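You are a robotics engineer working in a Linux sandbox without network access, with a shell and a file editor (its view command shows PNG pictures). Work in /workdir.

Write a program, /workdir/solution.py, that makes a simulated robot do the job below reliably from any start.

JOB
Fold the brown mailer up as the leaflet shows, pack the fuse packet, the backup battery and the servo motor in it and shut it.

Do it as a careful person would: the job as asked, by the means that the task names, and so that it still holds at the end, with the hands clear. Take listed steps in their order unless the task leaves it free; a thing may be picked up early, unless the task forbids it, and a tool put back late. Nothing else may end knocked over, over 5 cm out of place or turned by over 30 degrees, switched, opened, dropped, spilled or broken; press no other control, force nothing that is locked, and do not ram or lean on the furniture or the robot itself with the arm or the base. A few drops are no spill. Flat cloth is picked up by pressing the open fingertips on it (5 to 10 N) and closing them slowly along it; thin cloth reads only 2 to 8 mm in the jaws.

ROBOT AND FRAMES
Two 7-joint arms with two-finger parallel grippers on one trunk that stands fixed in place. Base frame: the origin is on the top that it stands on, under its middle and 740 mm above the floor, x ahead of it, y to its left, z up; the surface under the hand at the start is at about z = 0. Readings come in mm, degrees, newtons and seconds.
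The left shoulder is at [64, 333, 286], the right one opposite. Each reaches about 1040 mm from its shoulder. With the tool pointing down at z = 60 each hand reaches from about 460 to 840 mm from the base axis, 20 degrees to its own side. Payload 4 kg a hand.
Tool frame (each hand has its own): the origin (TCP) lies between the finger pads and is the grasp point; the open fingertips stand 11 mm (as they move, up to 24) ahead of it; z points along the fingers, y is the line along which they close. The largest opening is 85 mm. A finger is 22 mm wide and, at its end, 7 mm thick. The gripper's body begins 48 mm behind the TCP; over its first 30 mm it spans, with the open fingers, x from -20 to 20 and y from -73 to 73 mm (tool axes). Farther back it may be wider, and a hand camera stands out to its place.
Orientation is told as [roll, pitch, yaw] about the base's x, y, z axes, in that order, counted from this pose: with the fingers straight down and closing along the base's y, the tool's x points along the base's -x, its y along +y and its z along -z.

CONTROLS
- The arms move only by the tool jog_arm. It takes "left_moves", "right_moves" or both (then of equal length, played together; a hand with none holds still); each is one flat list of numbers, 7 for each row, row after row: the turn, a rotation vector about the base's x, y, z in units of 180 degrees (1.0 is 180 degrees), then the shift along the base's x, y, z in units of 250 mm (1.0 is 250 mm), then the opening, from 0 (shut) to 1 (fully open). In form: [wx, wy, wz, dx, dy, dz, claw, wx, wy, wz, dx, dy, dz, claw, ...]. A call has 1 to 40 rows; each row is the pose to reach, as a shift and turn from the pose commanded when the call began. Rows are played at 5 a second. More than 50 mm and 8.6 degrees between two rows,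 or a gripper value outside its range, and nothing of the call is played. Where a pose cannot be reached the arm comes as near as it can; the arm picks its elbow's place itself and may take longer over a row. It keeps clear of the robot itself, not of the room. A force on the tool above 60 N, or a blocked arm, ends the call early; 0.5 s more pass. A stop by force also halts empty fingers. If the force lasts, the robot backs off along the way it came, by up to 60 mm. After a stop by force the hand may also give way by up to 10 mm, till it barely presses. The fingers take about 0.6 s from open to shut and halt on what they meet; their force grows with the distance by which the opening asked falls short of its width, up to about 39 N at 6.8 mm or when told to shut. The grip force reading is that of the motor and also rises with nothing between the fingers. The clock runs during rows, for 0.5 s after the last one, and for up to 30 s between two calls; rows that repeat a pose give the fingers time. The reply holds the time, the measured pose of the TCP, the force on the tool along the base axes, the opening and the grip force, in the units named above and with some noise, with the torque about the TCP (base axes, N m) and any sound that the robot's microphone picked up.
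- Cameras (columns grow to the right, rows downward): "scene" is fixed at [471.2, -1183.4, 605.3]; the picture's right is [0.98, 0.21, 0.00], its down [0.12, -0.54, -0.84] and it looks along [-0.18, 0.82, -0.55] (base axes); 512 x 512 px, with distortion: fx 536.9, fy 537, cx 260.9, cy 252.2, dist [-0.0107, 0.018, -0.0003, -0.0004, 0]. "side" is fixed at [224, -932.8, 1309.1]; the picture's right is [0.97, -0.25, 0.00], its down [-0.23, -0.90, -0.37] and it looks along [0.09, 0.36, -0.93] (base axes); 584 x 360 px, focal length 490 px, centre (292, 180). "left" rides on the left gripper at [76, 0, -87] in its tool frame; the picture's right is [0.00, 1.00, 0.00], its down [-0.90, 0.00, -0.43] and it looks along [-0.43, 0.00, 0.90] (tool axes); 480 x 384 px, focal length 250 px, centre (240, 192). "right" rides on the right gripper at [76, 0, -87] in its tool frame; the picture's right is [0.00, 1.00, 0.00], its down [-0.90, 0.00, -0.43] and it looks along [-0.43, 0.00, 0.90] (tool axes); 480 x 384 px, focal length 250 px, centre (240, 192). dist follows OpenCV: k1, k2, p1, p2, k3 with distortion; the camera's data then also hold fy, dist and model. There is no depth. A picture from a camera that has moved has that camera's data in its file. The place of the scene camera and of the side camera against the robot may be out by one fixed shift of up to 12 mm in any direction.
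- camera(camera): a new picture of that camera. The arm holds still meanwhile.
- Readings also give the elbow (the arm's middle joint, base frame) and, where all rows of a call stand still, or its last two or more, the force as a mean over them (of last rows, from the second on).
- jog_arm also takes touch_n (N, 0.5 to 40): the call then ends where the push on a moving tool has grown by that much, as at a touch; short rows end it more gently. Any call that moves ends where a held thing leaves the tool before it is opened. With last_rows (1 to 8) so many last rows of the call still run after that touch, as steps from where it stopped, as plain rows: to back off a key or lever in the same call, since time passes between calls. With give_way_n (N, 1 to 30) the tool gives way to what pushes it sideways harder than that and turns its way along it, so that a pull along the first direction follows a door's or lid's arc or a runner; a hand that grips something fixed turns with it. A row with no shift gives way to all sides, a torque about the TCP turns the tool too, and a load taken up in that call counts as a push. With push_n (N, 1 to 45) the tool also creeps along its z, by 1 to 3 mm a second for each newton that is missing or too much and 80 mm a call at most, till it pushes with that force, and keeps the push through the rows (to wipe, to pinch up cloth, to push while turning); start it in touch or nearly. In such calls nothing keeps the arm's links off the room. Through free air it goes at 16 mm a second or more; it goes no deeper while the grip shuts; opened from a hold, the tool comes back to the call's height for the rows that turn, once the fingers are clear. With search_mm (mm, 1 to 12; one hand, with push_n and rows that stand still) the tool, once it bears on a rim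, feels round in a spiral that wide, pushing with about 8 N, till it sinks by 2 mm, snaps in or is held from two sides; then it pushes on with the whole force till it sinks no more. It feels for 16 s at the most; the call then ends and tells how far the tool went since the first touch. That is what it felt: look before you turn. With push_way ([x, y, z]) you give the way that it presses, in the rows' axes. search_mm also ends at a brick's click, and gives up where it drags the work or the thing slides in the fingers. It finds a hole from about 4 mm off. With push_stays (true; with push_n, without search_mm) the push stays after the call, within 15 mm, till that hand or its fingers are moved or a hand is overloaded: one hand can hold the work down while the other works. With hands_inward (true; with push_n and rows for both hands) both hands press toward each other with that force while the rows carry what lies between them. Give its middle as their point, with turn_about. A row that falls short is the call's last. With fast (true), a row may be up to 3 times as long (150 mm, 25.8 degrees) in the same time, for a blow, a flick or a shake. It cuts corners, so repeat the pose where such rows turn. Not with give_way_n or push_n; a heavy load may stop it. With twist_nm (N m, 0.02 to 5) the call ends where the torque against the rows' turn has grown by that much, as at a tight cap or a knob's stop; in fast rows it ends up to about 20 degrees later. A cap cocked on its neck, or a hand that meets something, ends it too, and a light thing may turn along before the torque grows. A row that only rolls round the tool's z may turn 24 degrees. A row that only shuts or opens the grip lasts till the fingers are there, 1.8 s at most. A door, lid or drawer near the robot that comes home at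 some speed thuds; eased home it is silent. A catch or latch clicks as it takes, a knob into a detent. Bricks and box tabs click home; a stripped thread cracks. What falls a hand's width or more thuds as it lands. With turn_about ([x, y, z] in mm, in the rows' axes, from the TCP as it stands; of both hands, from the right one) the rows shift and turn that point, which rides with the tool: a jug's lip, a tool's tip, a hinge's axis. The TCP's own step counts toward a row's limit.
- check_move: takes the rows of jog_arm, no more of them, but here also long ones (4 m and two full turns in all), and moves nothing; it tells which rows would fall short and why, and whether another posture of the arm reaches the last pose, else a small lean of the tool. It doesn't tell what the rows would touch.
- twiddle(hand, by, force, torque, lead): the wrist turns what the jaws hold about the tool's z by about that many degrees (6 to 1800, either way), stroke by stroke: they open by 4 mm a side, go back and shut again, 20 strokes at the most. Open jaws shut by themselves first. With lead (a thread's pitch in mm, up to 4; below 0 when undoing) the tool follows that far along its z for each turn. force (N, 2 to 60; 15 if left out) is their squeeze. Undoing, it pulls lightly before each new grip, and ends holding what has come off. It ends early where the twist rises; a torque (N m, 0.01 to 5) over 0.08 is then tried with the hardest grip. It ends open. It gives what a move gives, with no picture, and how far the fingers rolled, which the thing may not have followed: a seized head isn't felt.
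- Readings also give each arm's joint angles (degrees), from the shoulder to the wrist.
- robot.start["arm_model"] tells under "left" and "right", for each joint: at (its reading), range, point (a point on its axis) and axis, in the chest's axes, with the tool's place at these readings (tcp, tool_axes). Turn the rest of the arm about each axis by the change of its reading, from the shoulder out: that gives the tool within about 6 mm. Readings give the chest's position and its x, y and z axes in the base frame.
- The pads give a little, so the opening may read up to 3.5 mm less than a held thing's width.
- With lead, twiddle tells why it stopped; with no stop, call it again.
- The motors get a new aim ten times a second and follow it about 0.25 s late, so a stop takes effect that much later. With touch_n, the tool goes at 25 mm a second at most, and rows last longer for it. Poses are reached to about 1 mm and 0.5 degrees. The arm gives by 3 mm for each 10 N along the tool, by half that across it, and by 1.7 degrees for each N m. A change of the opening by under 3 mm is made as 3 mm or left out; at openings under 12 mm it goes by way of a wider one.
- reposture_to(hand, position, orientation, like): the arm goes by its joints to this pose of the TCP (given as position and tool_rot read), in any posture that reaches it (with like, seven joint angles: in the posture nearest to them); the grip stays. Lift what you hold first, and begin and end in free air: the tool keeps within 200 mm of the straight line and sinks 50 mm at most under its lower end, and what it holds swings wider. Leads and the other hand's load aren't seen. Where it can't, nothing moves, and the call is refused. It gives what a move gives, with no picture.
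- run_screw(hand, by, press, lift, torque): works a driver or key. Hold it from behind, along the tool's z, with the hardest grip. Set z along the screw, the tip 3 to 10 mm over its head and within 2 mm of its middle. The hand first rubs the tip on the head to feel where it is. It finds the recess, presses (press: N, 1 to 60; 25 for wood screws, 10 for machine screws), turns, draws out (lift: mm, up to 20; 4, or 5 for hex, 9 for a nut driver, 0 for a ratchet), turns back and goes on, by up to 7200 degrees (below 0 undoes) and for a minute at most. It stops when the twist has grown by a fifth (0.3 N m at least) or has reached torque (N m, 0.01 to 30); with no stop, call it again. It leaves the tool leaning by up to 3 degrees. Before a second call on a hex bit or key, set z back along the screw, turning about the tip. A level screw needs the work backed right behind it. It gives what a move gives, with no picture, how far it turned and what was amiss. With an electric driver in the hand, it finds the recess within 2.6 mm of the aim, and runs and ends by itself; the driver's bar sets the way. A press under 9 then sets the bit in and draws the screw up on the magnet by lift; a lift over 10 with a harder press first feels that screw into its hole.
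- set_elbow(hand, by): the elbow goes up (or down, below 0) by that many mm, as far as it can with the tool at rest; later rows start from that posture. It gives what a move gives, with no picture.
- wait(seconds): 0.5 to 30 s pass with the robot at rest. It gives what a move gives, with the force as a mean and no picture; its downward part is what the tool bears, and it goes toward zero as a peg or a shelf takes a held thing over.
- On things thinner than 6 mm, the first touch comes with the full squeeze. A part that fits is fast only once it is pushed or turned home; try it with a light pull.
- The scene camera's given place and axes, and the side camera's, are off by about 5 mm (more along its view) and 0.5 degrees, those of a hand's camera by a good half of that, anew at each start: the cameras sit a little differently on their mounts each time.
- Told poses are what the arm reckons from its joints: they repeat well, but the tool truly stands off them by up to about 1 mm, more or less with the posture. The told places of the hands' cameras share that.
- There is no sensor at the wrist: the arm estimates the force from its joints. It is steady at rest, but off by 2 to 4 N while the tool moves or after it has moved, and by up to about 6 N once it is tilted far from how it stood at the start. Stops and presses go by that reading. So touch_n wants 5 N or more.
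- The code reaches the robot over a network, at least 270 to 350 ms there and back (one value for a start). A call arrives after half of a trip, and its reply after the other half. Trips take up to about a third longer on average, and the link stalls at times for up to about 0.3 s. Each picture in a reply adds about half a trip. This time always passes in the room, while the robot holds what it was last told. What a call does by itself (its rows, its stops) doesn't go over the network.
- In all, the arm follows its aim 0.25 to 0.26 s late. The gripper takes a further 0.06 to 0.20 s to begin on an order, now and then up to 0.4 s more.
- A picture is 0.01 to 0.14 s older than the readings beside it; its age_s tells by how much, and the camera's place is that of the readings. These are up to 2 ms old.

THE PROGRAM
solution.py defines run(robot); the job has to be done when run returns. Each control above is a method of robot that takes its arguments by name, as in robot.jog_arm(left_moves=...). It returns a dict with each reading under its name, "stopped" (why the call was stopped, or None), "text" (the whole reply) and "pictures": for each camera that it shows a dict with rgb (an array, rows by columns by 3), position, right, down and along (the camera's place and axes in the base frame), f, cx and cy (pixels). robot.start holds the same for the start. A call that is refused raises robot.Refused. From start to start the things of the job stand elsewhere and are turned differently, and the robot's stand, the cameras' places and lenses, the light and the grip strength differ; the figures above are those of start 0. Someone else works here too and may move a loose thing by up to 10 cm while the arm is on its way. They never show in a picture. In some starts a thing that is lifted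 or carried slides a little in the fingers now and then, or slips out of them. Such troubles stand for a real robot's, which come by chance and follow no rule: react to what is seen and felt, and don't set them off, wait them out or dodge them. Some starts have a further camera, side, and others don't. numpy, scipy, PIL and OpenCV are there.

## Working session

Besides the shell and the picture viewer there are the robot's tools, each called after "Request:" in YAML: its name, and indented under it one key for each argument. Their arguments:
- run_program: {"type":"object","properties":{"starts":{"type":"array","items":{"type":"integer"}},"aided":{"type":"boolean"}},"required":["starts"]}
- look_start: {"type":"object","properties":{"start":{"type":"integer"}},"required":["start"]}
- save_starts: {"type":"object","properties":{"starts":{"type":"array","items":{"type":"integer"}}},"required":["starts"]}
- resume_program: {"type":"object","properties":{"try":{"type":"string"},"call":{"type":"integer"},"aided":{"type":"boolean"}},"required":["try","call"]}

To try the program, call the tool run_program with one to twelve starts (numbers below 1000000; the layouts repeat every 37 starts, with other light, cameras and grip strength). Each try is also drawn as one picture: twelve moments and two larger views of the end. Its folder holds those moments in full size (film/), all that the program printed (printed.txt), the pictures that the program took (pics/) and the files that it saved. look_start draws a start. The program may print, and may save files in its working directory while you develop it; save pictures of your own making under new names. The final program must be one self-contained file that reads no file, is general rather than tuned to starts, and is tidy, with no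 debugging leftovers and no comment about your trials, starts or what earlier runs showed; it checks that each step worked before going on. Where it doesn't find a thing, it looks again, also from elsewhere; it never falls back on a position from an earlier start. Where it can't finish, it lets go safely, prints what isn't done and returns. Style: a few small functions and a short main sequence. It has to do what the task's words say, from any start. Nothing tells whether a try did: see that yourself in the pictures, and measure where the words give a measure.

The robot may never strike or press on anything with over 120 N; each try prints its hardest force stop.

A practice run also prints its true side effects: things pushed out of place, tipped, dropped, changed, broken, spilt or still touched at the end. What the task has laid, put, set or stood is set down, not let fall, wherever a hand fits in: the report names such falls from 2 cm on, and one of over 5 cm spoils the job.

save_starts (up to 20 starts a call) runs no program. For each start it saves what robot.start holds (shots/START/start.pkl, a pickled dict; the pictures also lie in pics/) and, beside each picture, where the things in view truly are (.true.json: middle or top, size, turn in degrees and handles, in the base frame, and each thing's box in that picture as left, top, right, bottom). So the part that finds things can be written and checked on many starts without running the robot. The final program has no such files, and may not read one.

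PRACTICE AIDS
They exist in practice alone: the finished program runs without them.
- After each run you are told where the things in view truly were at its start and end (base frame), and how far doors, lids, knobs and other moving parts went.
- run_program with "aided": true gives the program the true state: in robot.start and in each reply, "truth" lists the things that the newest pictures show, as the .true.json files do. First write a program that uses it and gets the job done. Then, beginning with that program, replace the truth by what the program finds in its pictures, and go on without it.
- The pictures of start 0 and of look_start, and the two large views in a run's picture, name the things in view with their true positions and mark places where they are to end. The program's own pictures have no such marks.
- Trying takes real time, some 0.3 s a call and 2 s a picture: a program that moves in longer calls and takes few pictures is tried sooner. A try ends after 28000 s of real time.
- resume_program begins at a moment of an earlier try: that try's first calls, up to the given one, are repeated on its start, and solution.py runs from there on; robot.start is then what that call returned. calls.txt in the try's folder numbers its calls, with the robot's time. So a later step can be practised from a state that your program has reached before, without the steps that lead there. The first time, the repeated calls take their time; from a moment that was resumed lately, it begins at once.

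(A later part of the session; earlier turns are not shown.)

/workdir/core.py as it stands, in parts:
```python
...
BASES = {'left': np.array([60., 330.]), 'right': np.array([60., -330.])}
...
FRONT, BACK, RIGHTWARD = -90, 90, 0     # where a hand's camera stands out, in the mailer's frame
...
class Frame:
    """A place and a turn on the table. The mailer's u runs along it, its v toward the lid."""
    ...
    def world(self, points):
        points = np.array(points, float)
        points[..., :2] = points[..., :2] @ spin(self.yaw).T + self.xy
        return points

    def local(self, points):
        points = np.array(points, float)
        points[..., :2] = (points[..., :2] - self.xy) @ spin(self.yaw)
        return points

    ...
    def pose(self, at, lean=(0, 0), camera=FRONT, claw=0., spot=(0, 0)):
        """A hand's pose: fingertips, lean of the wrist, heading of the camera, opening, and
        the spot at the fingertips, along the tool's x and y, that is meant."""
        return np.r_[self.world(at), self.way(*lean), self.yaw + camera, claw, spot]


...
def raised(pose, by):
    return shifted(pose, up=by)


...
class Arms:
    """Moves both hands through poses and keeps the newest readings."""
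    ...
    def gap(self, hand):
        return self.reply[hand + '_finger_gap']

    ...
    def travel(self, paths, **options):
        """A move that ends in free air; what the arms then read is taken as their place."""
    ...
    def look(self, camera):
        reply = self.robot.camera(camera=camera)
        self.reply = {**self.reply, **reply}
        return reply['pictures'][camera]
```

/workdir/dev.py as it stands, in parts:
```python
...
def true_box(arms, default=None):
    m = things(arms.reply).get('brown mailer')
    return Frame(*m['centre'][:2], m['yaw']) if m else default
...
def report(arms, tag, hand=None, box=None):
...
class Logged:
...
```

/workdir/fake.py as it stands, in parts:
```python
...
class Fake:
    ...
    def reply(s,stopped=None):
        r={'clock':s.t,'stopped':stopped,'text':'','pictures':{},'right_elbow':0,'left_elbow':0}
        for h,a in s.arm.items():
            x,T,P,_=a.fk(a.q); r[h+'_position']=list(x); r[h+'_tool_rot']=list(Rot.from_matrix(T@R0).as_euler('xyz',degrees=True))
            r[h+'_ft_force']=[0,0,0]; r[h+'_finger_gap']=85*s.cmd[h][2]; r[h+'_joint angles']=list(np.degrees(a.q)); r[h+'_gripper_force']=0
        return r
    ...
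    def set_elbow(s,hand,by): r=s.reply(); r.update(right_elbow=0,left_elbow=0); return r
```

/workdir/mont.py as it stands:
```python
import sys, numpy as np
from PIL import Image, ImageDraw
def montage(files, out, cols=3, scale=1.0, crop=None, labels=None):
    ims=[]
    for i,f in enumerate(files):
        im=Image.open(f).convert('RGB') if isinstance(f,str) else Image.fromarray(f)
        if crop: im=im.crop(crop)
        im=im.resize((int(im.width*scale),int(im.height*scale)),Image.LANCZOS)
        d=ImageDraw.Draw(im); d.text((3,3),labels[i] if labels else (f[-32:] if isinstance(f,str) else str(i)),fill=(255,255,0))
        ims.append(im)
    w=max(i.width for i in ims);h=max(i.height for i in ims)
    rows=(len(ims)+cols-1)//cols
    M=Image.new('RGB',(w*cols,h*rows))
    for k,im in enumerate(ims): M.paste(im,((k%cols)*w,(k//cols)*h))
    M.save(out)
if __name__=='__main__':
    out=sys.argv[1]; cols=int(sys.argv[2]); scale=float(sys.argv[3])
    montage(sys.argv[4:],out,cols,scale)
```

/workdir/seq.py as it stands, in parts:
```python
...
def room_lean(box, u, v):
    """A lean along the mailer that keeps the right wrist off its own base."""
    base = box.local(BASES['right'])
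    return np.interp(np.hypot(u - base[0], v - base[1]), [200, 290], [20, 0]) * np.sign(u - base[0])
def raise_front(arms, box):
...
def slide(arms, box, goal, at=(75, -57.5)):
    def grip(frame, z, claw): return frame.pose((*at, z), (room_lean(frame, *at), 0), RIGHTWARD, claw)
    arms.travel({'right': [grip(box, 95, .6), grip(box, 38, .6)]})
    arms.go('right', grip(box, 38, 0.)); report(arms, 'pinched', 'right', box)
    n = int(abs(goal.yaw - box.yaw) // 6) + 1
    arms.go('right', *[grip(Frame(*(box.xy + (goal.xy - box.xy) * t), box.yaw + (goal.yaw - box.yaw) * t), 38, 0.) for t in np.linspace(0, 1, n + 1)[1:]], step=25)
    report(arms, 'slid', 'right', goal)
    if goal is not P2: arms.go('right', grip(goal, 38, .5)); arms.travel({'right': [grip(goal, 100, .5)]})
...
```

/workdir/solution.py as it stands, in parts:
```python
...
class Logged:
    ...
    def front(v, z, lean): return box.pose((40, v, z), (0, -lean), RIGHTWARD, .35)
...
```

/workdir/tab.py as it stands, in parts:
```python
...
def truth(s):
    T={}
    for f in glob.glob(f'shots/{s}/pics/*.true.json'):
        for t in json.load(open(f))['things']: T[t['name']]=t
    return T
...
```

Request:
resume_program:
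  try: "runs/049_start33"
  call: 121
  aided: true

```text
start 33: the program ran to its end; ended at 473 s after 41 calls; force stops 0; side effects: none; picture: runs/051_start33/film.png
truly, at the start (base frame, mm): brown mailer middle [318.0, -444.0, 2.0], turned -69.0 degrees; fuse packet middle [503.0, -657.0, 9.0], turned -113.0 degrees; brown mailer inside top [322.0, -442.0, 3.0], turned -69.0 degrees; backup battery middle [641.0, -555.0, 9.0], turned -105.0 degrees; servo motor middle [449.0, -722.0, 9.0], turned 118.0 degrees; leaflet middle [607.0, -165.0, 133.0], turned -42.0 degrees; brown mailer right back ear middle [443.0, -526.0, 2.0], turned to 0.0 degrees (shut 90.0, open 0.0); brown mailer right lid wing middle [523.0, -485.0, 2.0], turned to 0.0 degrees (shut 90.0, open 0.0); brown mailer right outer wall middle [364.0, -565.0, 2.0], turned to -0.0 degrees (shut 90.0, open 0.0); brown mailer back wall middle [402.0, -412.0, 2.0], turned to -0.0 degrees (shut 90.0, open 0.0); brown mailer right wall top middle [376.0, -598.0, 2.0], turned to 0.0 degrees (shut 90.0, open 0.0); brown mailer lid middle [484.0, -382.0, 2.0], turned to -0.0 degrees (shut 90.0, open 0.0); brown mailer right inner wall middle [388.0, -630.0, 2.0], turned to 0.0 degrees (shut 90.0, open 0.0); brown mailer right front ear middle [278.0, -587.0, 2.0], turned to -0.0 degrees (shut 90.0, open 0.0); brown mailer tuck flap middle [562.0, -352.0, 2.0], turned to -0.0 degrees (shut 90.0, open 0.0); brown mailer front wall middle [235.0, -475.0, 2.0], turned to 0.0 degrees (shut 90.0, open 0.0)
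truly, at the end (base frame, mm): brown mailer middle [412.0, -300.0, 2.0], turned -51.0 degrees; fuse packet middle [374.0, -256.0, 12.0], turned -141.0 degrees; backup battery middle [445.0, -343.0, 12.0], turned -141.0 degrees; servo motor middle [411.0, -299.0, 12.0], turned 40.0 degrees; brown mailer lid middle [412.0, -300.0, 62.0], turned to 91.2 degrees (shut 90.0, open 0.0); brown mailer right wall top middle [471.0, -374.0, 65.0], turned to 80.8 degrees (shut 90.0, open 0.0); brown mailer front wall middle [366.0, -336.0, 33.0], turned to 89.2 degrees (shut 90.0, open 0.0); brown mailer tuck flap middle [369.0, -335.0, 32.0], turned to 88.4 degrees (shut 90.0, open 0.0); brown mailer left wall top middle [352.0, -226.0, 65.0], turned to 80.4 degrees (shut 90.0, open 0.0); brown mailer right lid wing middle [465.0, -366.0, 39.0], turned to 95.7 degrees (shut 90.0, open 0.0); brown mailer right inner wall middle [469.0, -371.0, 35.0], turned to 98.5 degrees (shut 90.0, open 0.0); brown mailer right outer wall middle [473.0, -377.0, 33.0], turned to 89.6 degrees (shut 90.0, open 0.0); brown mailer back wall middle [456.0, -264.0, 33.0], turned to 91.2 degrees (shut 90.0, open 0.0); brown mailer left outer wall middle [350.0, -223.0, 33.0], turned to 89.6 degrees (shut 90.0, open 0.0); brown mailer right back ear middle [496.0, -354.0, 31.0], turned to 89.5 degrees (shut 90.0, open 0.0); brown mailer left inner wall middle [354.0, -229.0, 35.0], turned to 98.9 degrees (shut 90.0, open 0.0)
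truly, parts that move: brown mailer right back ear turns from 90 (shut) to 0 (open) degrees: 0 at the start, 0 to 89.6 on the way, 89.5 at the end; brown mailer right lid wing turns from 90 (shut) to 0 (open) degrees: 0 at the start, 0 to 168 on the way, 95.7 at the end; brown mailer right outer wall turns from 90 (shut) to 0 (open) degrees: -0 at the start, -0 to 89.9 on the way, 89.6 at the end; brown mailer back wall turns from 90 (shut) to 0 (open) degrees: -0 at the start, -0 to 91.2 on the way, 91.2 at the end; brown mailer right wall top turns from 90 (shut) to 0 (open) degrees: 0 at the start, 0 to 81.3 on the way, 80.8 at the end; brown mailer lid turns from 90 (shut) to 0 (open) degrees: -0 at the start, -0 to 91.2 on the way, 91.2 at the end; brown mailer right inner wall turns from 90 (shut) to 0 (open) degrees: 0 at the start, 0 to 100 on the way, 98.5 at the end; brown mailer right front ear turns from 90 (shut) to 0 (open) degrees: -0 at the start, -0 to 89.6 on the way, 89.5 at the end
RWT=81 tuck=126 | l [-60  21 150] F[ 0 -1  1] gap 3.3
tuck free t411 [413, -298, 2] -50.0 back=89 front=90 LFE=90 LLW=-4 lid=7 RBE=90 RFE=90 RIW=98 RLW=96 ROW=90 RWT=81
w30 t415 [411, -298, 2] -49.0 front=90 LIW=99 LLW=24 LOW=90 LWT=80 RBE=90 RFE=90 RIW=98 RLW=96 ROW=90 RWT=81 | l [-129   63  113] F[-2  6  0]
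w90 t416 [413, -299, 2] -50.0 front=90 LIW=99 LLW=92 LOW=90 LWT=80 RBE=90 RFE=90 RIW=98 RLW=96 ROW=90 RWT=81 | l [-95  41 111] F[-3  3 -1]
w150 t418 [414, -299, 2] -51.0 front=90 LIW=99 LLW=148 LOW=90 LWT=80 lid=7 RFE=90 RIW=98 ROW=90 RWT=81 tuck=68 | l [-64  46 111] F[-5 -1  0] gap 20.4
w170 t422 [413, -298, 2] -50.0 front=90 LIW=99 LLW=170 LOW=90 LWT=80 lid=6 RFE=90 RIW=98 ROW=90 RWT=81 tuck=68 | l [-58  51 112] F[-3  1  0] gap 9.3
wing free t425 [412, -298, 2] -50.0 back=90 front=90 LLW=97 LWT=80 lid=6 RBE=90 RFE=90 RIW=98 RLW=96 ROW=90 RWT=81
rim t435 [413, -298, 2] -50.0 front=90 LFE=90 LIW=99 LLW=97 LOW=90 LWT=80 RBE=90 RFE=90 RIW=98 ROW=90 RWT=81 | l [-103   15   62] F[-1  4 19]
     resync right [ 0.7 -0.1 -1.6  0.1  0.4 -0.4  0.   0.   0. ]
over t439 [413, -298, 2] -50.0 back=90 front=90 LFE=90 LIW=99 LLW=97 LOW=90 LWT=80 lid=6 RLW=96 RWT=81 tuck=68 | r [ 26  67 229] F[ 1 -1  0]
hooked t442 [413, -298, 2] -50.0 back=90 front=90 LFE=90 LIW=99 LLW=97 LOW=90 LWT=80 lid=13 RLW=96 RWT=81 tuck=110 | r [ 25  46 155] F[0 0 3]
t35 t444 [413, -298, 2] -50.0 back=91 front=90 LFE=90 LIW=99 LLW=97 LOW=90 LWT=80 lid=29 RLW=96 RWT=81 tuck=113 | r [ 25  17 132] F[2 1 6]
t55 t446 [413, -298, 2] -50.0 front=90 LFE=90 LIW=99 LLW=97 LOW=90 LWT=80 lid=50 RIW=98 RLW=96 RWT=81 tuck=115 | r [ 25   9 104] F[ 2 -2  5]
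t67 t447 [413, -298, 2] -50.0 front=90 LFE=90 LIW=99 LLW=97 LOW=90 LWT=80 lid=63 RIW=98 RLW=96 RWT=81 tuck=116 | r [25  3 92] F[ 1 -1  2]
t78 t450 [412, -300, 2] -51.0 front=89 LFE=90 LIW=99 LLW=97 LOW=90 LWT=80 lid=76 RFE=90 RLW=96 RWT=81 tuck=100 | r [ 25 -28  85] F[2 4 2]
t90 t453 [412, -300, 2] -51.0 front=89 LFE=90 LIW=99 LLW=97 LOW=90 LWT=80 lid=90 RFE=90 RLW=96 RWT=81 tuck=90 | r [ 25 -35  66] F[2 0 2]
t94 t456 [412, -300, 2] -51.0 front=89 LFE=90 LIW=99 LLW=97 LOW=90 LWT=80 lid=91 RFE=90 RLW=96 RWT=81 tuck=88 | r [ 25 -34  62] F[0 0 9]
off t459 [412, -300, 2] -51.0 back=91 front=89 LFE=90 LIW=99 LLW=97 LOW=90 LWT=80 lid=91 RLW=96 RWT=81 tuck=88 | r [ 24 -12 127] F[ 0  0 -1]
     resync left [-0.6  1.5  5.1  0.7 -1.   0.   0.   0.   0. ]
end t472 [412, -300, 2] -51.0 back=91 front=89 LOW=90 LWT=80 lid=91 RFE=90 RIW=98 RLW=96 ROW=90 RWT=81 tuck=88
```

View /workdir/runs/051_start33/film.png

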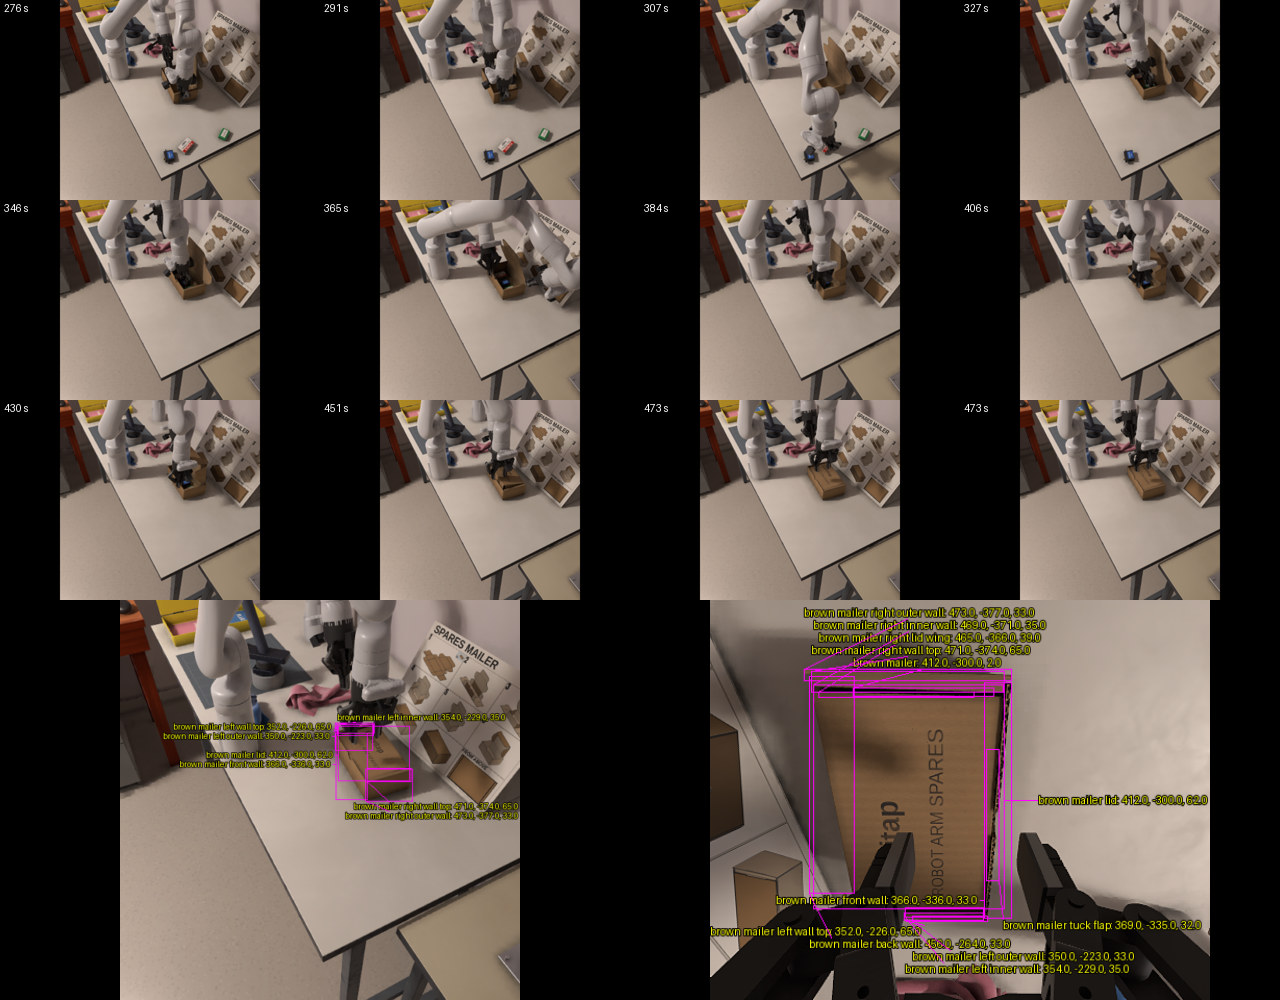

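```bash
cd /workdir; grep -n "heard" runs/051_start33/printed.txt; head -14 runs/051_start33/printed.txt | cut -c1-220; sed -n '/^def run/,$p' runs/044_start33/solution.py | tail -30; cat vis.py tab.py
```

```text
holds t361 [412, -298, 2] -50.0 back=89 front=90 LFE=90 LIW=99 LOW=90 LWT=80 lid=8 RFE=90 RWT=80 | l [-45 -58  38] F[-1  0  1] gap 2.7
w30 t365 [411, -299, 2] -51.0 tilt 1 front=91 LFE=90 LIW=99 LOW=90 LWT=80 lid=15 RBE=90 RIW=100 RLW=14 ROW=90 RWT=80 | r [129  63 113] F[4 0 0]
w90 t366 [412, -297, 3] -50.0 tilt 1 front=91 LFE=90 LIW=99 LOW=90 LWT=80 lid=12 RBE=90 RIW=98 RLW=92 ROW=90 RWT=81 | r [ 94  42 110] F[ 4 -1  0]
w150 t368 [413, -295, 2] -49.0 front=90 LFE=90 LIW=99 LOW=90 LWT=80 lid=7 RBE=90 RIW=98 RLW=150 ROW=90 RWT=81 | r [ 63  46 111] F[ 3 -1  0] gap 20.4
w170 t372 [412, -296, 2] -49.0 front=90 LFE=90 LIW=99 LOW=90 LWT=80 lid=6 RBE=90 RIW=98 RLW=168 RWT=81 | r [ 58  51 112] F[ 4 -3  0] gap 10.5
wing free t374 [412, -298, 2] -50.0 back=90 front=90 LFE=90 LIW=99 LOW=90 LWT=80 RBE=90 RIW=98 RLW=96 ROW=90 RWT=81
holds t386 [412, -298, 2] -50.0 back=90 front=90 LFE=90 lid=7 RBE=90 RFE=90 RIW=98 RLW=96 ROW=90 RWT=81 | r [ 40 -57  37] F[2 1 0] gap 2.7
tuck held t393 [412, -298, 2] -50.0 back=90 front=90 lid=6 RBE=90 RFE=90 RIW=98 RLW=96 ROW=90 RWT=81 | l [-60  44 212] F[ 1  3 -1] gap 3.3
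tuck t402 [413, -298, 2] -50.0 front=90 LLW=-16 LWT=80 lid=8 RBE=90 RFE=90 RIW=98 RLW=96 ROW=90 RWT=81 tuck=126 | l [-60  21 150] F[ 0 -1  1] gap 3.3
tuck free t411 [413, -298, 2] -50.0 back=89 front=90 LFE=90 LLW=-4 lid=7 RBE=90 RFE=90 RIW=98 RLW=96 ROW=90 RWT=81
w30 t415 [411, -298, 2] -49.0 front=90 LIW=99 LLW=24 LOW=90 LWT=80 RBE=90 RFE=90 RIW=98 RLW=96 ROW=90 RWT=81 | l [-129   63  113] F[-2  6  0]
w90 t416 [413, -299, 2] -50.0 front=90 LIW=99 LLW=92 LOW=90 LWT=80 RBE=90 RFE=90 RIW=98 RLW=96 ROW=90 RWT=81 | l [-95  41 111] F[-3  3 -1]
w150 t418 [414, -299, 2] -51.0 front=90 LIW=99 LLW=148 LOW=90 LWT=80 lid=7 RFE=90 RIW=98 ROW=90 RWT=81 tuck=68 | l [-64  46 111] F[-5 -1  0] gap 20.4
w170 t422 [413, -298, 2] -50.0 front=90 LIW=99 LLW=170 LOW=90 LWT=80 lid=6 RFE=90 RIW=98 ROW=90 RWT=81 tuck=68 | l [-58  51 112] F[-3  1  0] gap 9.3
        go('e', flat(-15, 58), flat(-19, 54), step=3, rest=20)
        arms.travel({hand: [flat(-10, 75), flat(15, 100), at(75, 100, 20), pad(110, 60, 35, 30), pad(100, 30, 35, 30)]}, step=20); wall_report(arms, box, side, 'rest')
    go('hook', pad(68, 44, 35, 30), pad(45, 53, 35, 30), pad(25, 55, 35, 30), pad(4, 52, 35, 30), step=10)
    go('E', pad(3, 50, 0, 42), jaws(-30, 3, 33), step=8, turn=4)
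    go('F', jaws(-19, 1.5, 33), step=2)
    go('G', jaws(-16, 1, 28), jaws(-13, 1, 23), jaws(-10.5, .5, 18), jaws(-7.5, .5, 13), jaws(-6, -1, 8), jaws(-6, -1, 0), step=2.6, rest=2)
    go('hold', jaws(-6, -1, 10))
def let_go_side(arms, box, side):
    def at(z, gap): return box.pose((side * 94.7, -18, z), claw=gap / 85)
    arms.go(HAND[side], at(10, 26), rest=1)
    arms.travel({HAND[side]: [at(110, 26)]}, step=25)
def run(robot):
    robot = Logged(robot); arms = Arms(robot); box = P2
    arms.aim['right'] = arms.measured('right', [0, 0, 0])
    fold_ears(arms, box, -1)
    hold_front(arms, box, -1)
    arms.travel({'right': [with_claw(arms.aim['right'], .5)]}); let_go_front(arms, box, 1)
    fold_ears(arms, box, 1); arms.look('scene')
    roll_wall(arms, box, 1); arms.look('scene')
def run(robot):
    robot = Logged(robot); arms = Arms(robot); box = P2
    arms.aim['right'] = box.pose((94.5, -18, 0), claw=5 / 85); arms.aim['left'] = front_grip(box, -1)
    arms.go('right', box.pose((94.5, -18, 10), claw=5 / 85))
    arms.travel({'left': [with_claw(arms.aim['left'], .5)]}); let_go_front(arms, box, -1); arms.look('scene'); report(arms, 'front free')
    roll_wall(arms, box, -1)
    let_go_side(arms, box, 1)
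    arms.travel({'right': [box.pose((150, -30, 200))]}); arms.look('right'); report(arms, 'done')
    T = things(robot.start); T.update(things(arms.look('scene') and arms.reply))
    for n in ('fuse packet', 'backup battery', 'servo motor'): print(T.get(n))
    arms.travel({'right': [Frame(500, -640, -55).pose((0, 0, 110), (0, 0), RIGHTWARD, 1)]}); arms.look('right')
import numpy as np, cv2, pickle, json
def project(pic,P):
    d=np.asarray(P,float)-np.asarray(pic['position'])
    z=d@np.asarray(pic['along']); x=d@np.asarray(pic['right'])/z; y=d@np.asarray(pic['down'])/z
    if 'dist' in pic:
        k1,k2,p1,p2,k3=pic['dist']; r2=x*x+y*y; s=1+k1*r2+k2*r2**2+k3*r2**3
        x,y=x*s+2*p1*x*y+p2*(r2+2*x*x), y*s+p1*(r2+2*y*y)+2*p2*x*y
    u=pic['cx']+pic['f']*x; v=pic['cy']+pic.get('fy',pic['f'])*y
    return np.where(z>1,u,-1e4),np.where(z>1,v,-1e4)
def ortho(pic,c,yaw,ur,vr,res,z=0,off=-0.5):
    us=np.arange(ur[0],ur[1],res); vs=np.arange(vr[1],vr[0],-res)
    U,V=np.meshgrid(us,vs); a=np.radians(yaw)
    P=np.stack([c[0]+U*np.cos(a)-V*np.sin(a),c[1]+U*np.sin(a)+V*np.cos(a),np.full_like(U,z,dtype=float)],-1)
    u,v=project(pic,P)
    return cv2.remap(pic['rgb'],(u+off).astype('f4'),(v+off).astype('f4'),cv2.INTER_CUBIC)
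def grid(im,ur,vr,res,step):
    im=im.copy(); o=im.copy()
    for u in range(int(np.ceil(ur[0]/step))*step,ur[1],step):
        x=int(round((u-ur[0])/res)); cv2.line(o,(x,0),(x,im.shape[0]),(0,255,255),1); cv2.putText(im,str(u),(x+2,12),0,.4,(255,255,0))
    for v in range(int(np.ceil(vr[0]/step))*step,vr[1],step):
        y=int(round((vr[1]-v)/res)); cv2.line(o,(0,y),(im.shape[1],y),(0,255,255),1); cv2.putText(im,str(v),(2,y-2),0,.4,(255,255,0))
    return cv2.addWeighted(im,.75,o,.25,0)
def save(f,im): cv2.imwrite(f,im[...,::-1])
def loadpic(base):
    p=json.load(open(base+'.json')); p['rgb']=cv2.imread(base+'.png')[...,::-1].copy(); return p
import json,glob,pickle,numpy as np
def truth(s):
    T={}
    for f in glob.glob(f'shots/{s}/pics/*.true.json'):
        for t in json.load(open(f))['things']: T[t['name']]=t
    return T
if __name__=='__main__':
  names=set()
  for s in range(37):
    T=truth(s); names|=set(T)
    d=pickle.load(open(f'shots/{s}/start.pkl','rb'))
    m=T['brown mailer']; i=T.get('brown mailer inside',{})
    l=T.get('leaflet',{})
    print(s,m['centre'][:2],m['size'],m['yaw'],i.get('size'),'| leaf',l.get('centre'),l.get('yaw'),'|',*[ (T[n]['centre'][:2],T[n]['yaw']) if n in T else None for n in('fuse packet','backup battery','servo motor')], list(d['pictures'])[3:])
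  print(names)
```

```bash
cd /workdir && cat > lay.py <<'EOF'
import numpy as np, cv2, tab, sys
from core import Frame
HALF=[(0,-119.5),(95,-119.5),(123,-115),(148,-100),(148,-60),(98,-58.5),(161,-57.5),(229,-52),(229,52),(161,57.5),(98,58.5),(148,60),(148,100),(123,115),(95,118),(87,122),(107,131),(122,144),(134,160),(141,173),(141,204),(87,223),(83,232),(83,287),(0,287)]
OUT=np.array(HALF+[(-u,v) for u,v in HALF[::-1]],float)
def ab(p): p=np.asarray(p,float); return np.stack([p[...,0]-p[...,1],p[...,0]+p[...,1]],-1)/2**.5
SZ={'fuse packet':(62,36),'backup battery':(52,33),'servo motor':(54,41)}
def rect(c,yaw,s): return Frame(c[0],c[1],yaw).world(np.array([[1,1],[1,-1],[-1,-1],[-1,1]])*np.array(s)/2)
def draw(s,k=.3,extra=None):
    im=np.full((int(720*k),int(860*k),3),255,'u1'); px=lambda p:(np.c_[ab(p)[:,0]-60,400-ab(p)[:,1]]*k).astype('i4')
    T=tab.truth(s); m=T['brown mailer']; B=Frame(*m['centre'][:2],m['yaw'])
    cv2.fillPoly(im,[px(B.world(OUT))],(120,160,200))
    for P,c in((Frame(265,-449,-70),(255,0,0)),): cv2.polylines(im,[px(P.world(OUT))],True,c)
    for (n,z),c in zip(SZ.items(),((0,0,255),(0,160,0),(0,0,0))):
        if n in T: cv2.fillPoly(im,[px(rect(T[n]['centre'],T[n]['yaw'],z))],c)
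    l=T.get('leaflet')
    if l: cv2.polylines(im,[px(rect(l['centre'],l['yaw'],l['size'][:2]))],True,(150,0,150))
    cv2.circle(im,tuple(px(np.array([[60,-330]]))[0]),int(46*k),(90,90,90),-1)
    cv2.rectangle(im,(0,0),(int((850-60)*k),int(650*k)),(0,0,0)); cv2.putText(im,str(s),(3,14),0,.5,(0,0,0))
    return im
if __name__=='__main__':
    I=[draw(s,.22) for s in range(37)]; I+=[I[0]*0+255]*5
    cv2.imwrite('v/lay.png',np.vstack([np.hstack(I[i:i+7]) for i in range(0,42,7)]))
    print(tab.truth(0)['leaflet'])
EOF
python3 lay.py
```

```text
{'name': 'leaflet', 'centre': [593.0, -135.0, 133.0], 'size': [420.0, 193.0, 265.0], 'yaw': -45.0, 'tilt': 0, 'foot_top_z': [0.0, 265.0], 'box': [122, 131, 348, 372]}
```

View /workdir/v/lay.png

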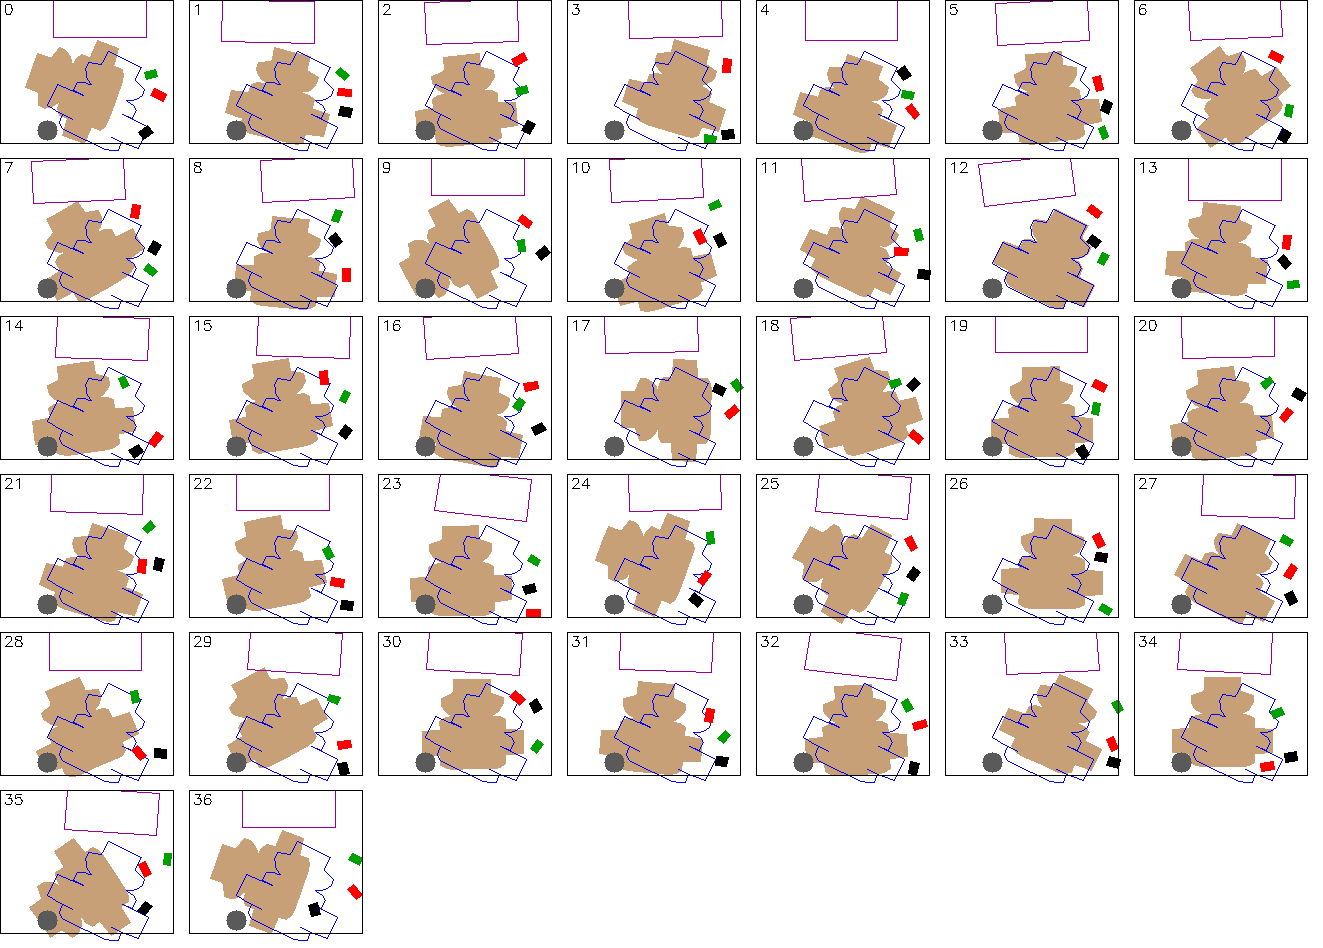

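```bash
cd /workdir; cat allfake.py tryfake.py; ls shots/35/pics; python3 - <<'EOF'
from mont import montage
montage([f'shots/{s}/pics/000_scene.png' for s in (35,2,10,19,8,16)],'v/m.png',3,1.4,crop=(30,130,330,400),labels=['35','2','10','19','8','16'])
EOF
```

```text
import sys, fake, tab, solution
solution.report=lambda *a,**k: None
for s in (map(int,sys.argv[1:]) if sys.argv[1:] else range(37)):
    f=fake.Fake(s, False); T=tab.truth(s); f.start['truth']=list(T.values()); print('==',s,T['brown mailer']['centre'][:2],T['brown mailer']['yaw'],end=' ')
    solution.run(f)
import sys, fake, tab, importlib, io, contextlib
import solution
s=int(sys.argv[1]); f=fake.Fake(s, len(sys.argv)>2); f.start['truth']=list(tab.truth(s).values())
solution.report=lambda *a,**k: print('--',a[1]) if len(sys.argv)>2 else None
solution.run(f); print('t',f.t)
000_left.json
000_left.png
000_left.true.json
000_right.json
000_right.png
000_right.true.json
000_scene.json
000_scene.png
000_scene.true.json
000_side.json
000_side.png
000_side.true.json
```

View /workdir/v/m.png

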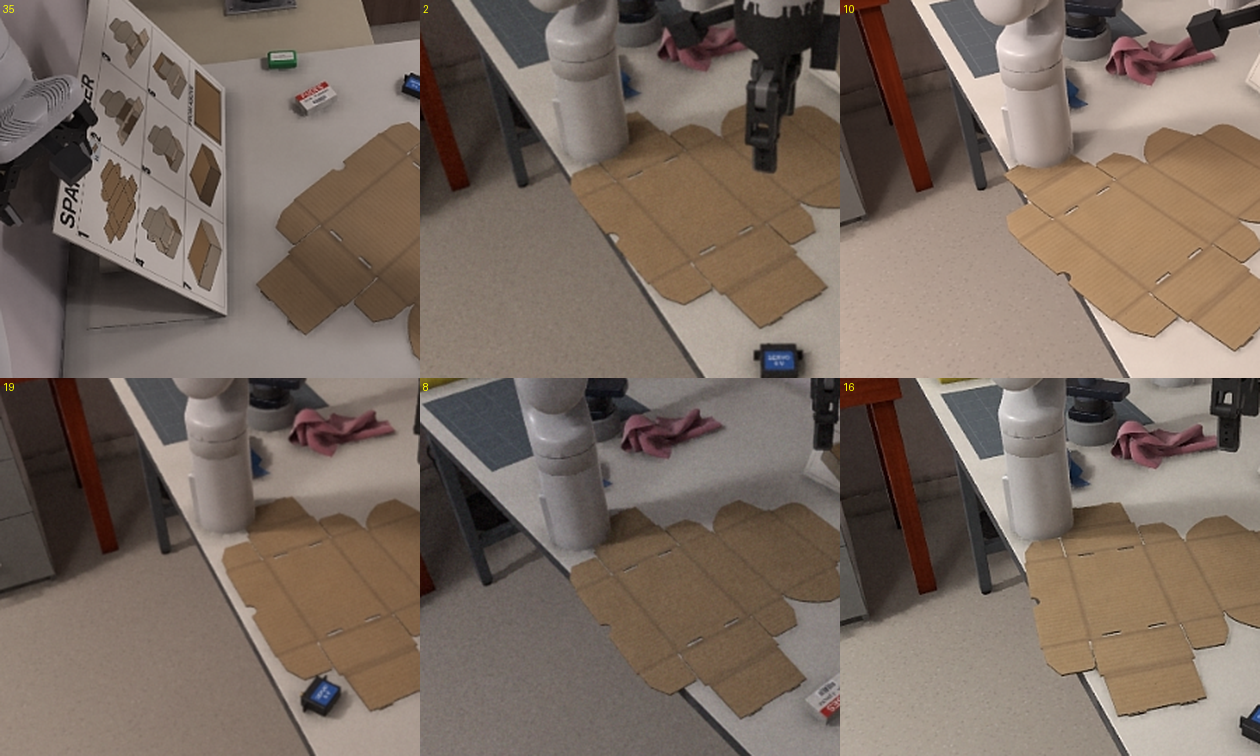

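```bash
cd /workdir && python3 - <<'EOF'
import numpy as np, tab, pickle
from core import *
from lay import *
P1=Frame(265,-449,-70)
for s in range(37):
    T=tab.truth(s); m=T['brown mailer']; B=Frame(*m['centre'][:2],m['yaw']); b=B.local(BASES['right'])
    # clearance of base circle to zone swept by front wall and ears: |u|<148, v in [-119.5, -5]
    d=np.hypot(max(abs(b[0])-148,0),max(-119.5-b[1],b[1]+10,0))-46
    d2=np.hypot(max(abs(b[0])-148,0),max(-70-b[1],b[1]+55,0))-46
    st=pickle.load(open(f'shots/{s}/start.pkl','rb'))
    print(s,m['centre'][:2],m['yaw'],'base',b.round(),'sweep %.0f stand %.0f'%(d,d2),'edge b %.0f'%ab(B.world([[0,-125]]))[0,1],'cam',np.round(st['pictures']['scene']['position']),'side' in st['pictures'],'L',np.round(st['left_position']),'R',np.round(st['right_position']), round(st['right_joint angles'][2]),round(st['left_joint angles'][2]))
EOF
```

```text
0 [321.0, -348.0] 25.0 base [-229.  127.] sweep 113 stand 153 edge b -62 cam [  471. -1183.   605.] True L [369. -75. 326.] R [ 404. -567.  342.] 27 3
1 [245.0, -408.0] -59.0 base [-162. -118.] sweep -32 stand 4 edge b -237 cam [  613. -1386.   813.] True L [541. -51. 309.] R [ 414. -471.  305.] 53 -5
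2 [230.0, -425.0] -40.0 base [-191.  -36.] sweep -3 stand 1 edge b -262 cam [  461. -1117.   664.] True L [375. -20. 256.] R [ 374. -577.  258.] 17 -12
3 [330.0, -442.0] -62.0 base [-226. -186.] sweep 56 stand 93 edge b -199 cam [  789. -1057.   627.] True L [452. -85. 302.] R [ 207. -782.  265.] 8 3
4 [225.0, -430.0] -64.0 base [-162. -104.] sweep -32 stand -9 edge b -263 cam [ 849. -771.  771.] True L [543. -27. 318.] R [ 430. -608.  318.] 29 -6
5 [290.0, -469.0] -39.0 base [-266.  -37.] sweep 72 stand 74 edge b -251 cam [  704. -1015.   704.] True L [543.  -5. 300.] R [ 384. -495.  302.] 34 -10
6 [333.0, -456.0] -7.0 base [-286.   92.] sweep 126 stand 156 edge b -185 cam [  434. -1440.  1472.] True L [375. -22. 264.] R [ 425. -629.  312.] 21 4
7 [287.0, -407.0] -14.0 base [-239.   20.] sweep 50 stand 72 edge b -192 cam [  629. -1267.  1436.] True L [543. -24. 285.] R [ 436. -532.  328.] 32 -16
8 [239.0, -465.0] -50.0 base [-218.  -50.] sweep 24 stand 25 edge b -284 cam [  379. -1129.   660.] True L [374. -35. 276.] R [ 428. -452.  286.] 59 10
9 [307.0, -325.0] 74.0 base [-73. 236.] sweep 200 stand 245 edge b 48 cam [  737. -1211.   976.] True L [543.  -7. 304.] R [ 411. -444.  326.] 84 -13
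10 [251.0, -466.0] -28.0 base [-232.   30.] sweep 48 stand 74 edge b -272 cam [  486. -1081.   651.] True L [540. -54. 316.] R [ 459. -596.  291.] 30 -1
11 [296.0, -397.0] -71.0 base [-140. -201.] sweep 36 stand 85 edge b -184 cam [  828. -1011.   604.] True L [372. -58. 236.] R [ 435. -640.  292.] 20 -7
12 [271.0, -450.0] -71.0 base [-182. -160.] sweep 7 stand 51 edge b -239 cam [  800. -1229.   901.] True L [453. -80. 331.] R [ 442. -609.  236.] 19 3
13 [239.0, -376.0] -50.0 base [-150. -108.] sweep -44 stand -8 edge b -221 cam [1018. -570.  561.] True L [373. -51. 330.] R [ 439. -610.  241.] 19 6
14 [242.0, -384.0] -37.0 base [-178.  -66.] sweep -16 stand -16 edge b -224 cam [  396. -1180.   621.] True L [374. -39. 336.] R [ 433. -620.  280.] 16 1
15 [276.0, -401.0] -35.0 base [-218.  -66.] sweep 24 stand 24 edge b -211 cam [  501. -1135.   589.] True L [374. -47. 330.] R [ 443. -608.  280.] 23 7
16 [234.0, -447.0] -56.0 base [-194.  -79.] sweep 0 stand 1 edge b -273 cam [  536. -1160.   593.] True L [376.  -1. 260.] R [ 401. -496.  294.] 45 -4
17 [399.0, -441.0] 44.0 base [-167.  315.] sweep 280 stand 325 edge b -32 cam [  614. -1353.  1419.] True L [537. -79. 316.] R [ 474. -580.  280.] 33 2
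18 [350.0, -473.0] -28.0 base [-323.  -10.] sweep 129 stand 135 edge b -207 cam [  841. -1261.   913.] True L [452. -84. 328.] R [ 405. -508.  300.] 46 3
19 [269.0, -439.0] -44.0 base [-226.  -67.] sweep 32 stand 32 edge b -245 cam [  520. -1131.   688.] True L [543. -18. 329.] R [ 423. -512.  328.] 48 0
20 [237.0, -415.0] -39.0 base [-191.  -45.] sweep -3 stand -2 edge b -250 cam [  550. -1321.   898.] True L [542. -29. 307.] R [ 394. -596.  246.] 15 0
21 [245.0, -422.0] -63.0 base [-166. -123.] sweep -28 stand 10 edge b -244 cam [  607. -1375.  1428.] True L [375. -28. 334.] R [ 469. -587.  309.] 34 10
22 [256.0, -378.0] -34.0 base [-189.  -70.] sweep -5 stand -5 edge b -209 cam [  542. -1158.   609.] True L [453. -82. 269.] R [ 408. -476.  309.] 52 1
23 [223.0, -398.0] -44.0 base [-164.  -64.] sweep -30 stand -30 edge b -249 cam [  238. -1140.   719.] True L [541. -51. 302.] R [ 378. -500.  330.] 36 1
24 [335.0, -355.0] 25.0 base [-239.  139.] sweep 128 stand 168 edge b -57 cam [  516. -1068.  1130.] True L [535. -96. 245.] R [ 455. -599.  306.] 31 1
25 [328.0, -403.0] 15.0 base [-240.  140.] sweep 130 stand 169 edge b -116 cam [  427. -1292.   906.] True L [453. -77. 340.] R [ 385. -543.  312.] 29 3
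26 [321.0, -451.0] -46.0 base [-268. -104.] sweep 74 stand 79 edge b -217 cam [  576. -1352.   892.] True L [376.  -4. 256.] R [ 484. -508.  242.] 40 -24
27 [250.0, -416.0] -73.0 base [-138. -157.] sweep -9 stand 41 edge b -228 cam [  601. -1305.   982.] True L [376. -20. 334.] R [ 469. -491.  254.] 44 10
28 [250.0, -396.0] -22.0 base [-201.  -10.] sweep 7 stand 23 edge b -218 cam [ 923. -592.  777.] True L [452. -85. 337.] R [ 427. -620.  266.] 15 3
29 [288.0, -367.0] -17.0 base [-229.  -31.] sweep 35 stand 38 edge b -166 cam [  509. -1505.   819.] True L [374. -41. 324.] R [ 434. -615.  238.] 18 8
30 [275.0, -420.0] -44.0 base [-217.  -85.] sweep 23 stand 25 edge b -228 cam [  248. -1592.  1236.] True L [376. -13. 234.] R [ 473. -596.  266.] 31 4
31 [228.0, -396.0] -50.0 base [-159.  -86.] sweep -35 stand -27 edge b -243 cam [  583. -1120.   601.] True L [374. -34. 241.] R [ 362. -512.  335.] 34 4
32 [275.0, -456.0] -42.0 base [-244.  -50.] sweep 50 stand 50 edge b -253 cam [  426. -1109.   769.] True L [453. -78. 341.] R [ 487. -574.  235.] 31 0
33 [318.0, -444.0] -69.0 base [-199. -200.] sweep 49 stand 94 edge b -203 cam [  565. -1113.   777.] True L [542. -37. 287.] R [ 441. -507.  280.] 38 -6
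34 [260.0, -393.0] -45.0 base [-186.  -97.] sweep -8 stand 1 edge b -219 cam [ 603. -982.  786.] True L [373. -50. 332.] R [ 208. -781.  242.] 19 6
35 [311.0, -368.0] 79.0 base [-11. 254.] sweep 218 stand 263 edge b 30 cam [106. 104. 852.] True L [543. -22. 303.] R [ 493. -580.  278.] 37 0
36 [311.0, -337.0] 26.0 base [-223.  116.] sweep 101 stand 141 edge b -59 cam [  674. -1035.   683.] True L [374. -41. 253.] R [ 415. -470.  290.] 47 -10
```

```bash
cd /workdir && cat > res.py <<'EOF'
import pickle
TABLE = Frame(0, 0, -45)
def snap(arms, hand, tag):
    pic = arms.look(hand)
    if pic is not None: pickle.dump(dict(pic=pic, truth=arms.reply.get('truth'), gap=arms.gap(hand)), open(tag + '.pkl', 'wb'))
def run(robot):
    robot = Logged(robot); arms = Arms(robot); box = true_box(arms)
    rest = TABLE.pose((170, 90, 280), (-10, 0), 0)
    arms.travel({'left': [raised(arms.aim['left'], 40), rest], 'right': [raised(arms.aim['right'], 20), TABLE.pose((620, -90, 330), (0, -15), BACK)]}); snap(arms, 'right', 'A')
    arms.travel({'right': [TABLE.pose((640, -40, 330), (-10, 0), RIGHTWARD)]}); snap(arms, 'right', 'B')
    arms.travel({'right': [TABLE.pose((560, -30, 330), (0, 15), FRONT)]}); snap(arms, 'right', 'C')
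    r = robot.set_elbow(hand='right', by=150); print('J3', arms.reply['right_joint angles'][2], r['right_joint angles'][2], r['clock'] - arms.reply['clock'])
    box = raise_front(arms, box)
    arms.travel({'right': [box.pose((60, -40, 190), (room_lean(box, 60, -40), 0), RIGHTWARD)]}); snap(arms, 'right', 'D'); report(arms, 'D')
    slide(arms, box, P1)
    arms.travel({'right': [P1.pose((60, 0, 200), (0, 0), RIGHTWARD)]}); snap(arms, 'right', 'E'); report(arms, 'at P1')
EOF
cat core.py dev.py seq.py seq2.py seq3.py res.py > solution.py; python3 allfake.py 23 31 13 35 8 9 2>&1 | cut -c1-200
```

```text
== 23 [223.0, -398.0] -44.0 J3 0.4527178823386455 0.4527178823386455 0.0
     resync left [ 7.7 -2.1 27.  -0.  -0.   0.   0.   0.   0. ]
== 31 [228.0, -396.0] -50.0 J3 0.455432894494195 0.455432894494195 0.0
     resync left [ 8.3 -2.6 27.  -0.  -0.   0.   0.   0.   0. ]
== 13 [239.0, -376.0] -50.0 J3 0.44867621734190644 0.44867621734190644 0.0
     resync left [ 8.5 -2.6 27.  -0.  -0.   0.   0.   0.   0. ]
== 35 [311.0, -368.0] 79.0 J3 0.4333517310769098 0.4333517310769098 0.0
     resync left [-5.4 -6.2 27.  -0.   0.   0.   0.   0.   0. ]
== 8 [239.0, -465.0] -50.0 J3 0.4542475444111786 0.4542475444111786 0.0
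     resync left [ 8.2 -2.6 27.  -0.  -0.   0.   0.   0.   0. ]
== 9 [307.0, -325.0] 74.0 J3 0.4800056797579228 0.4800056797579228 0.0
     resync left [-5.1 -5.6 27.  -0.   0.   0.   0.   0.   0. ]
```

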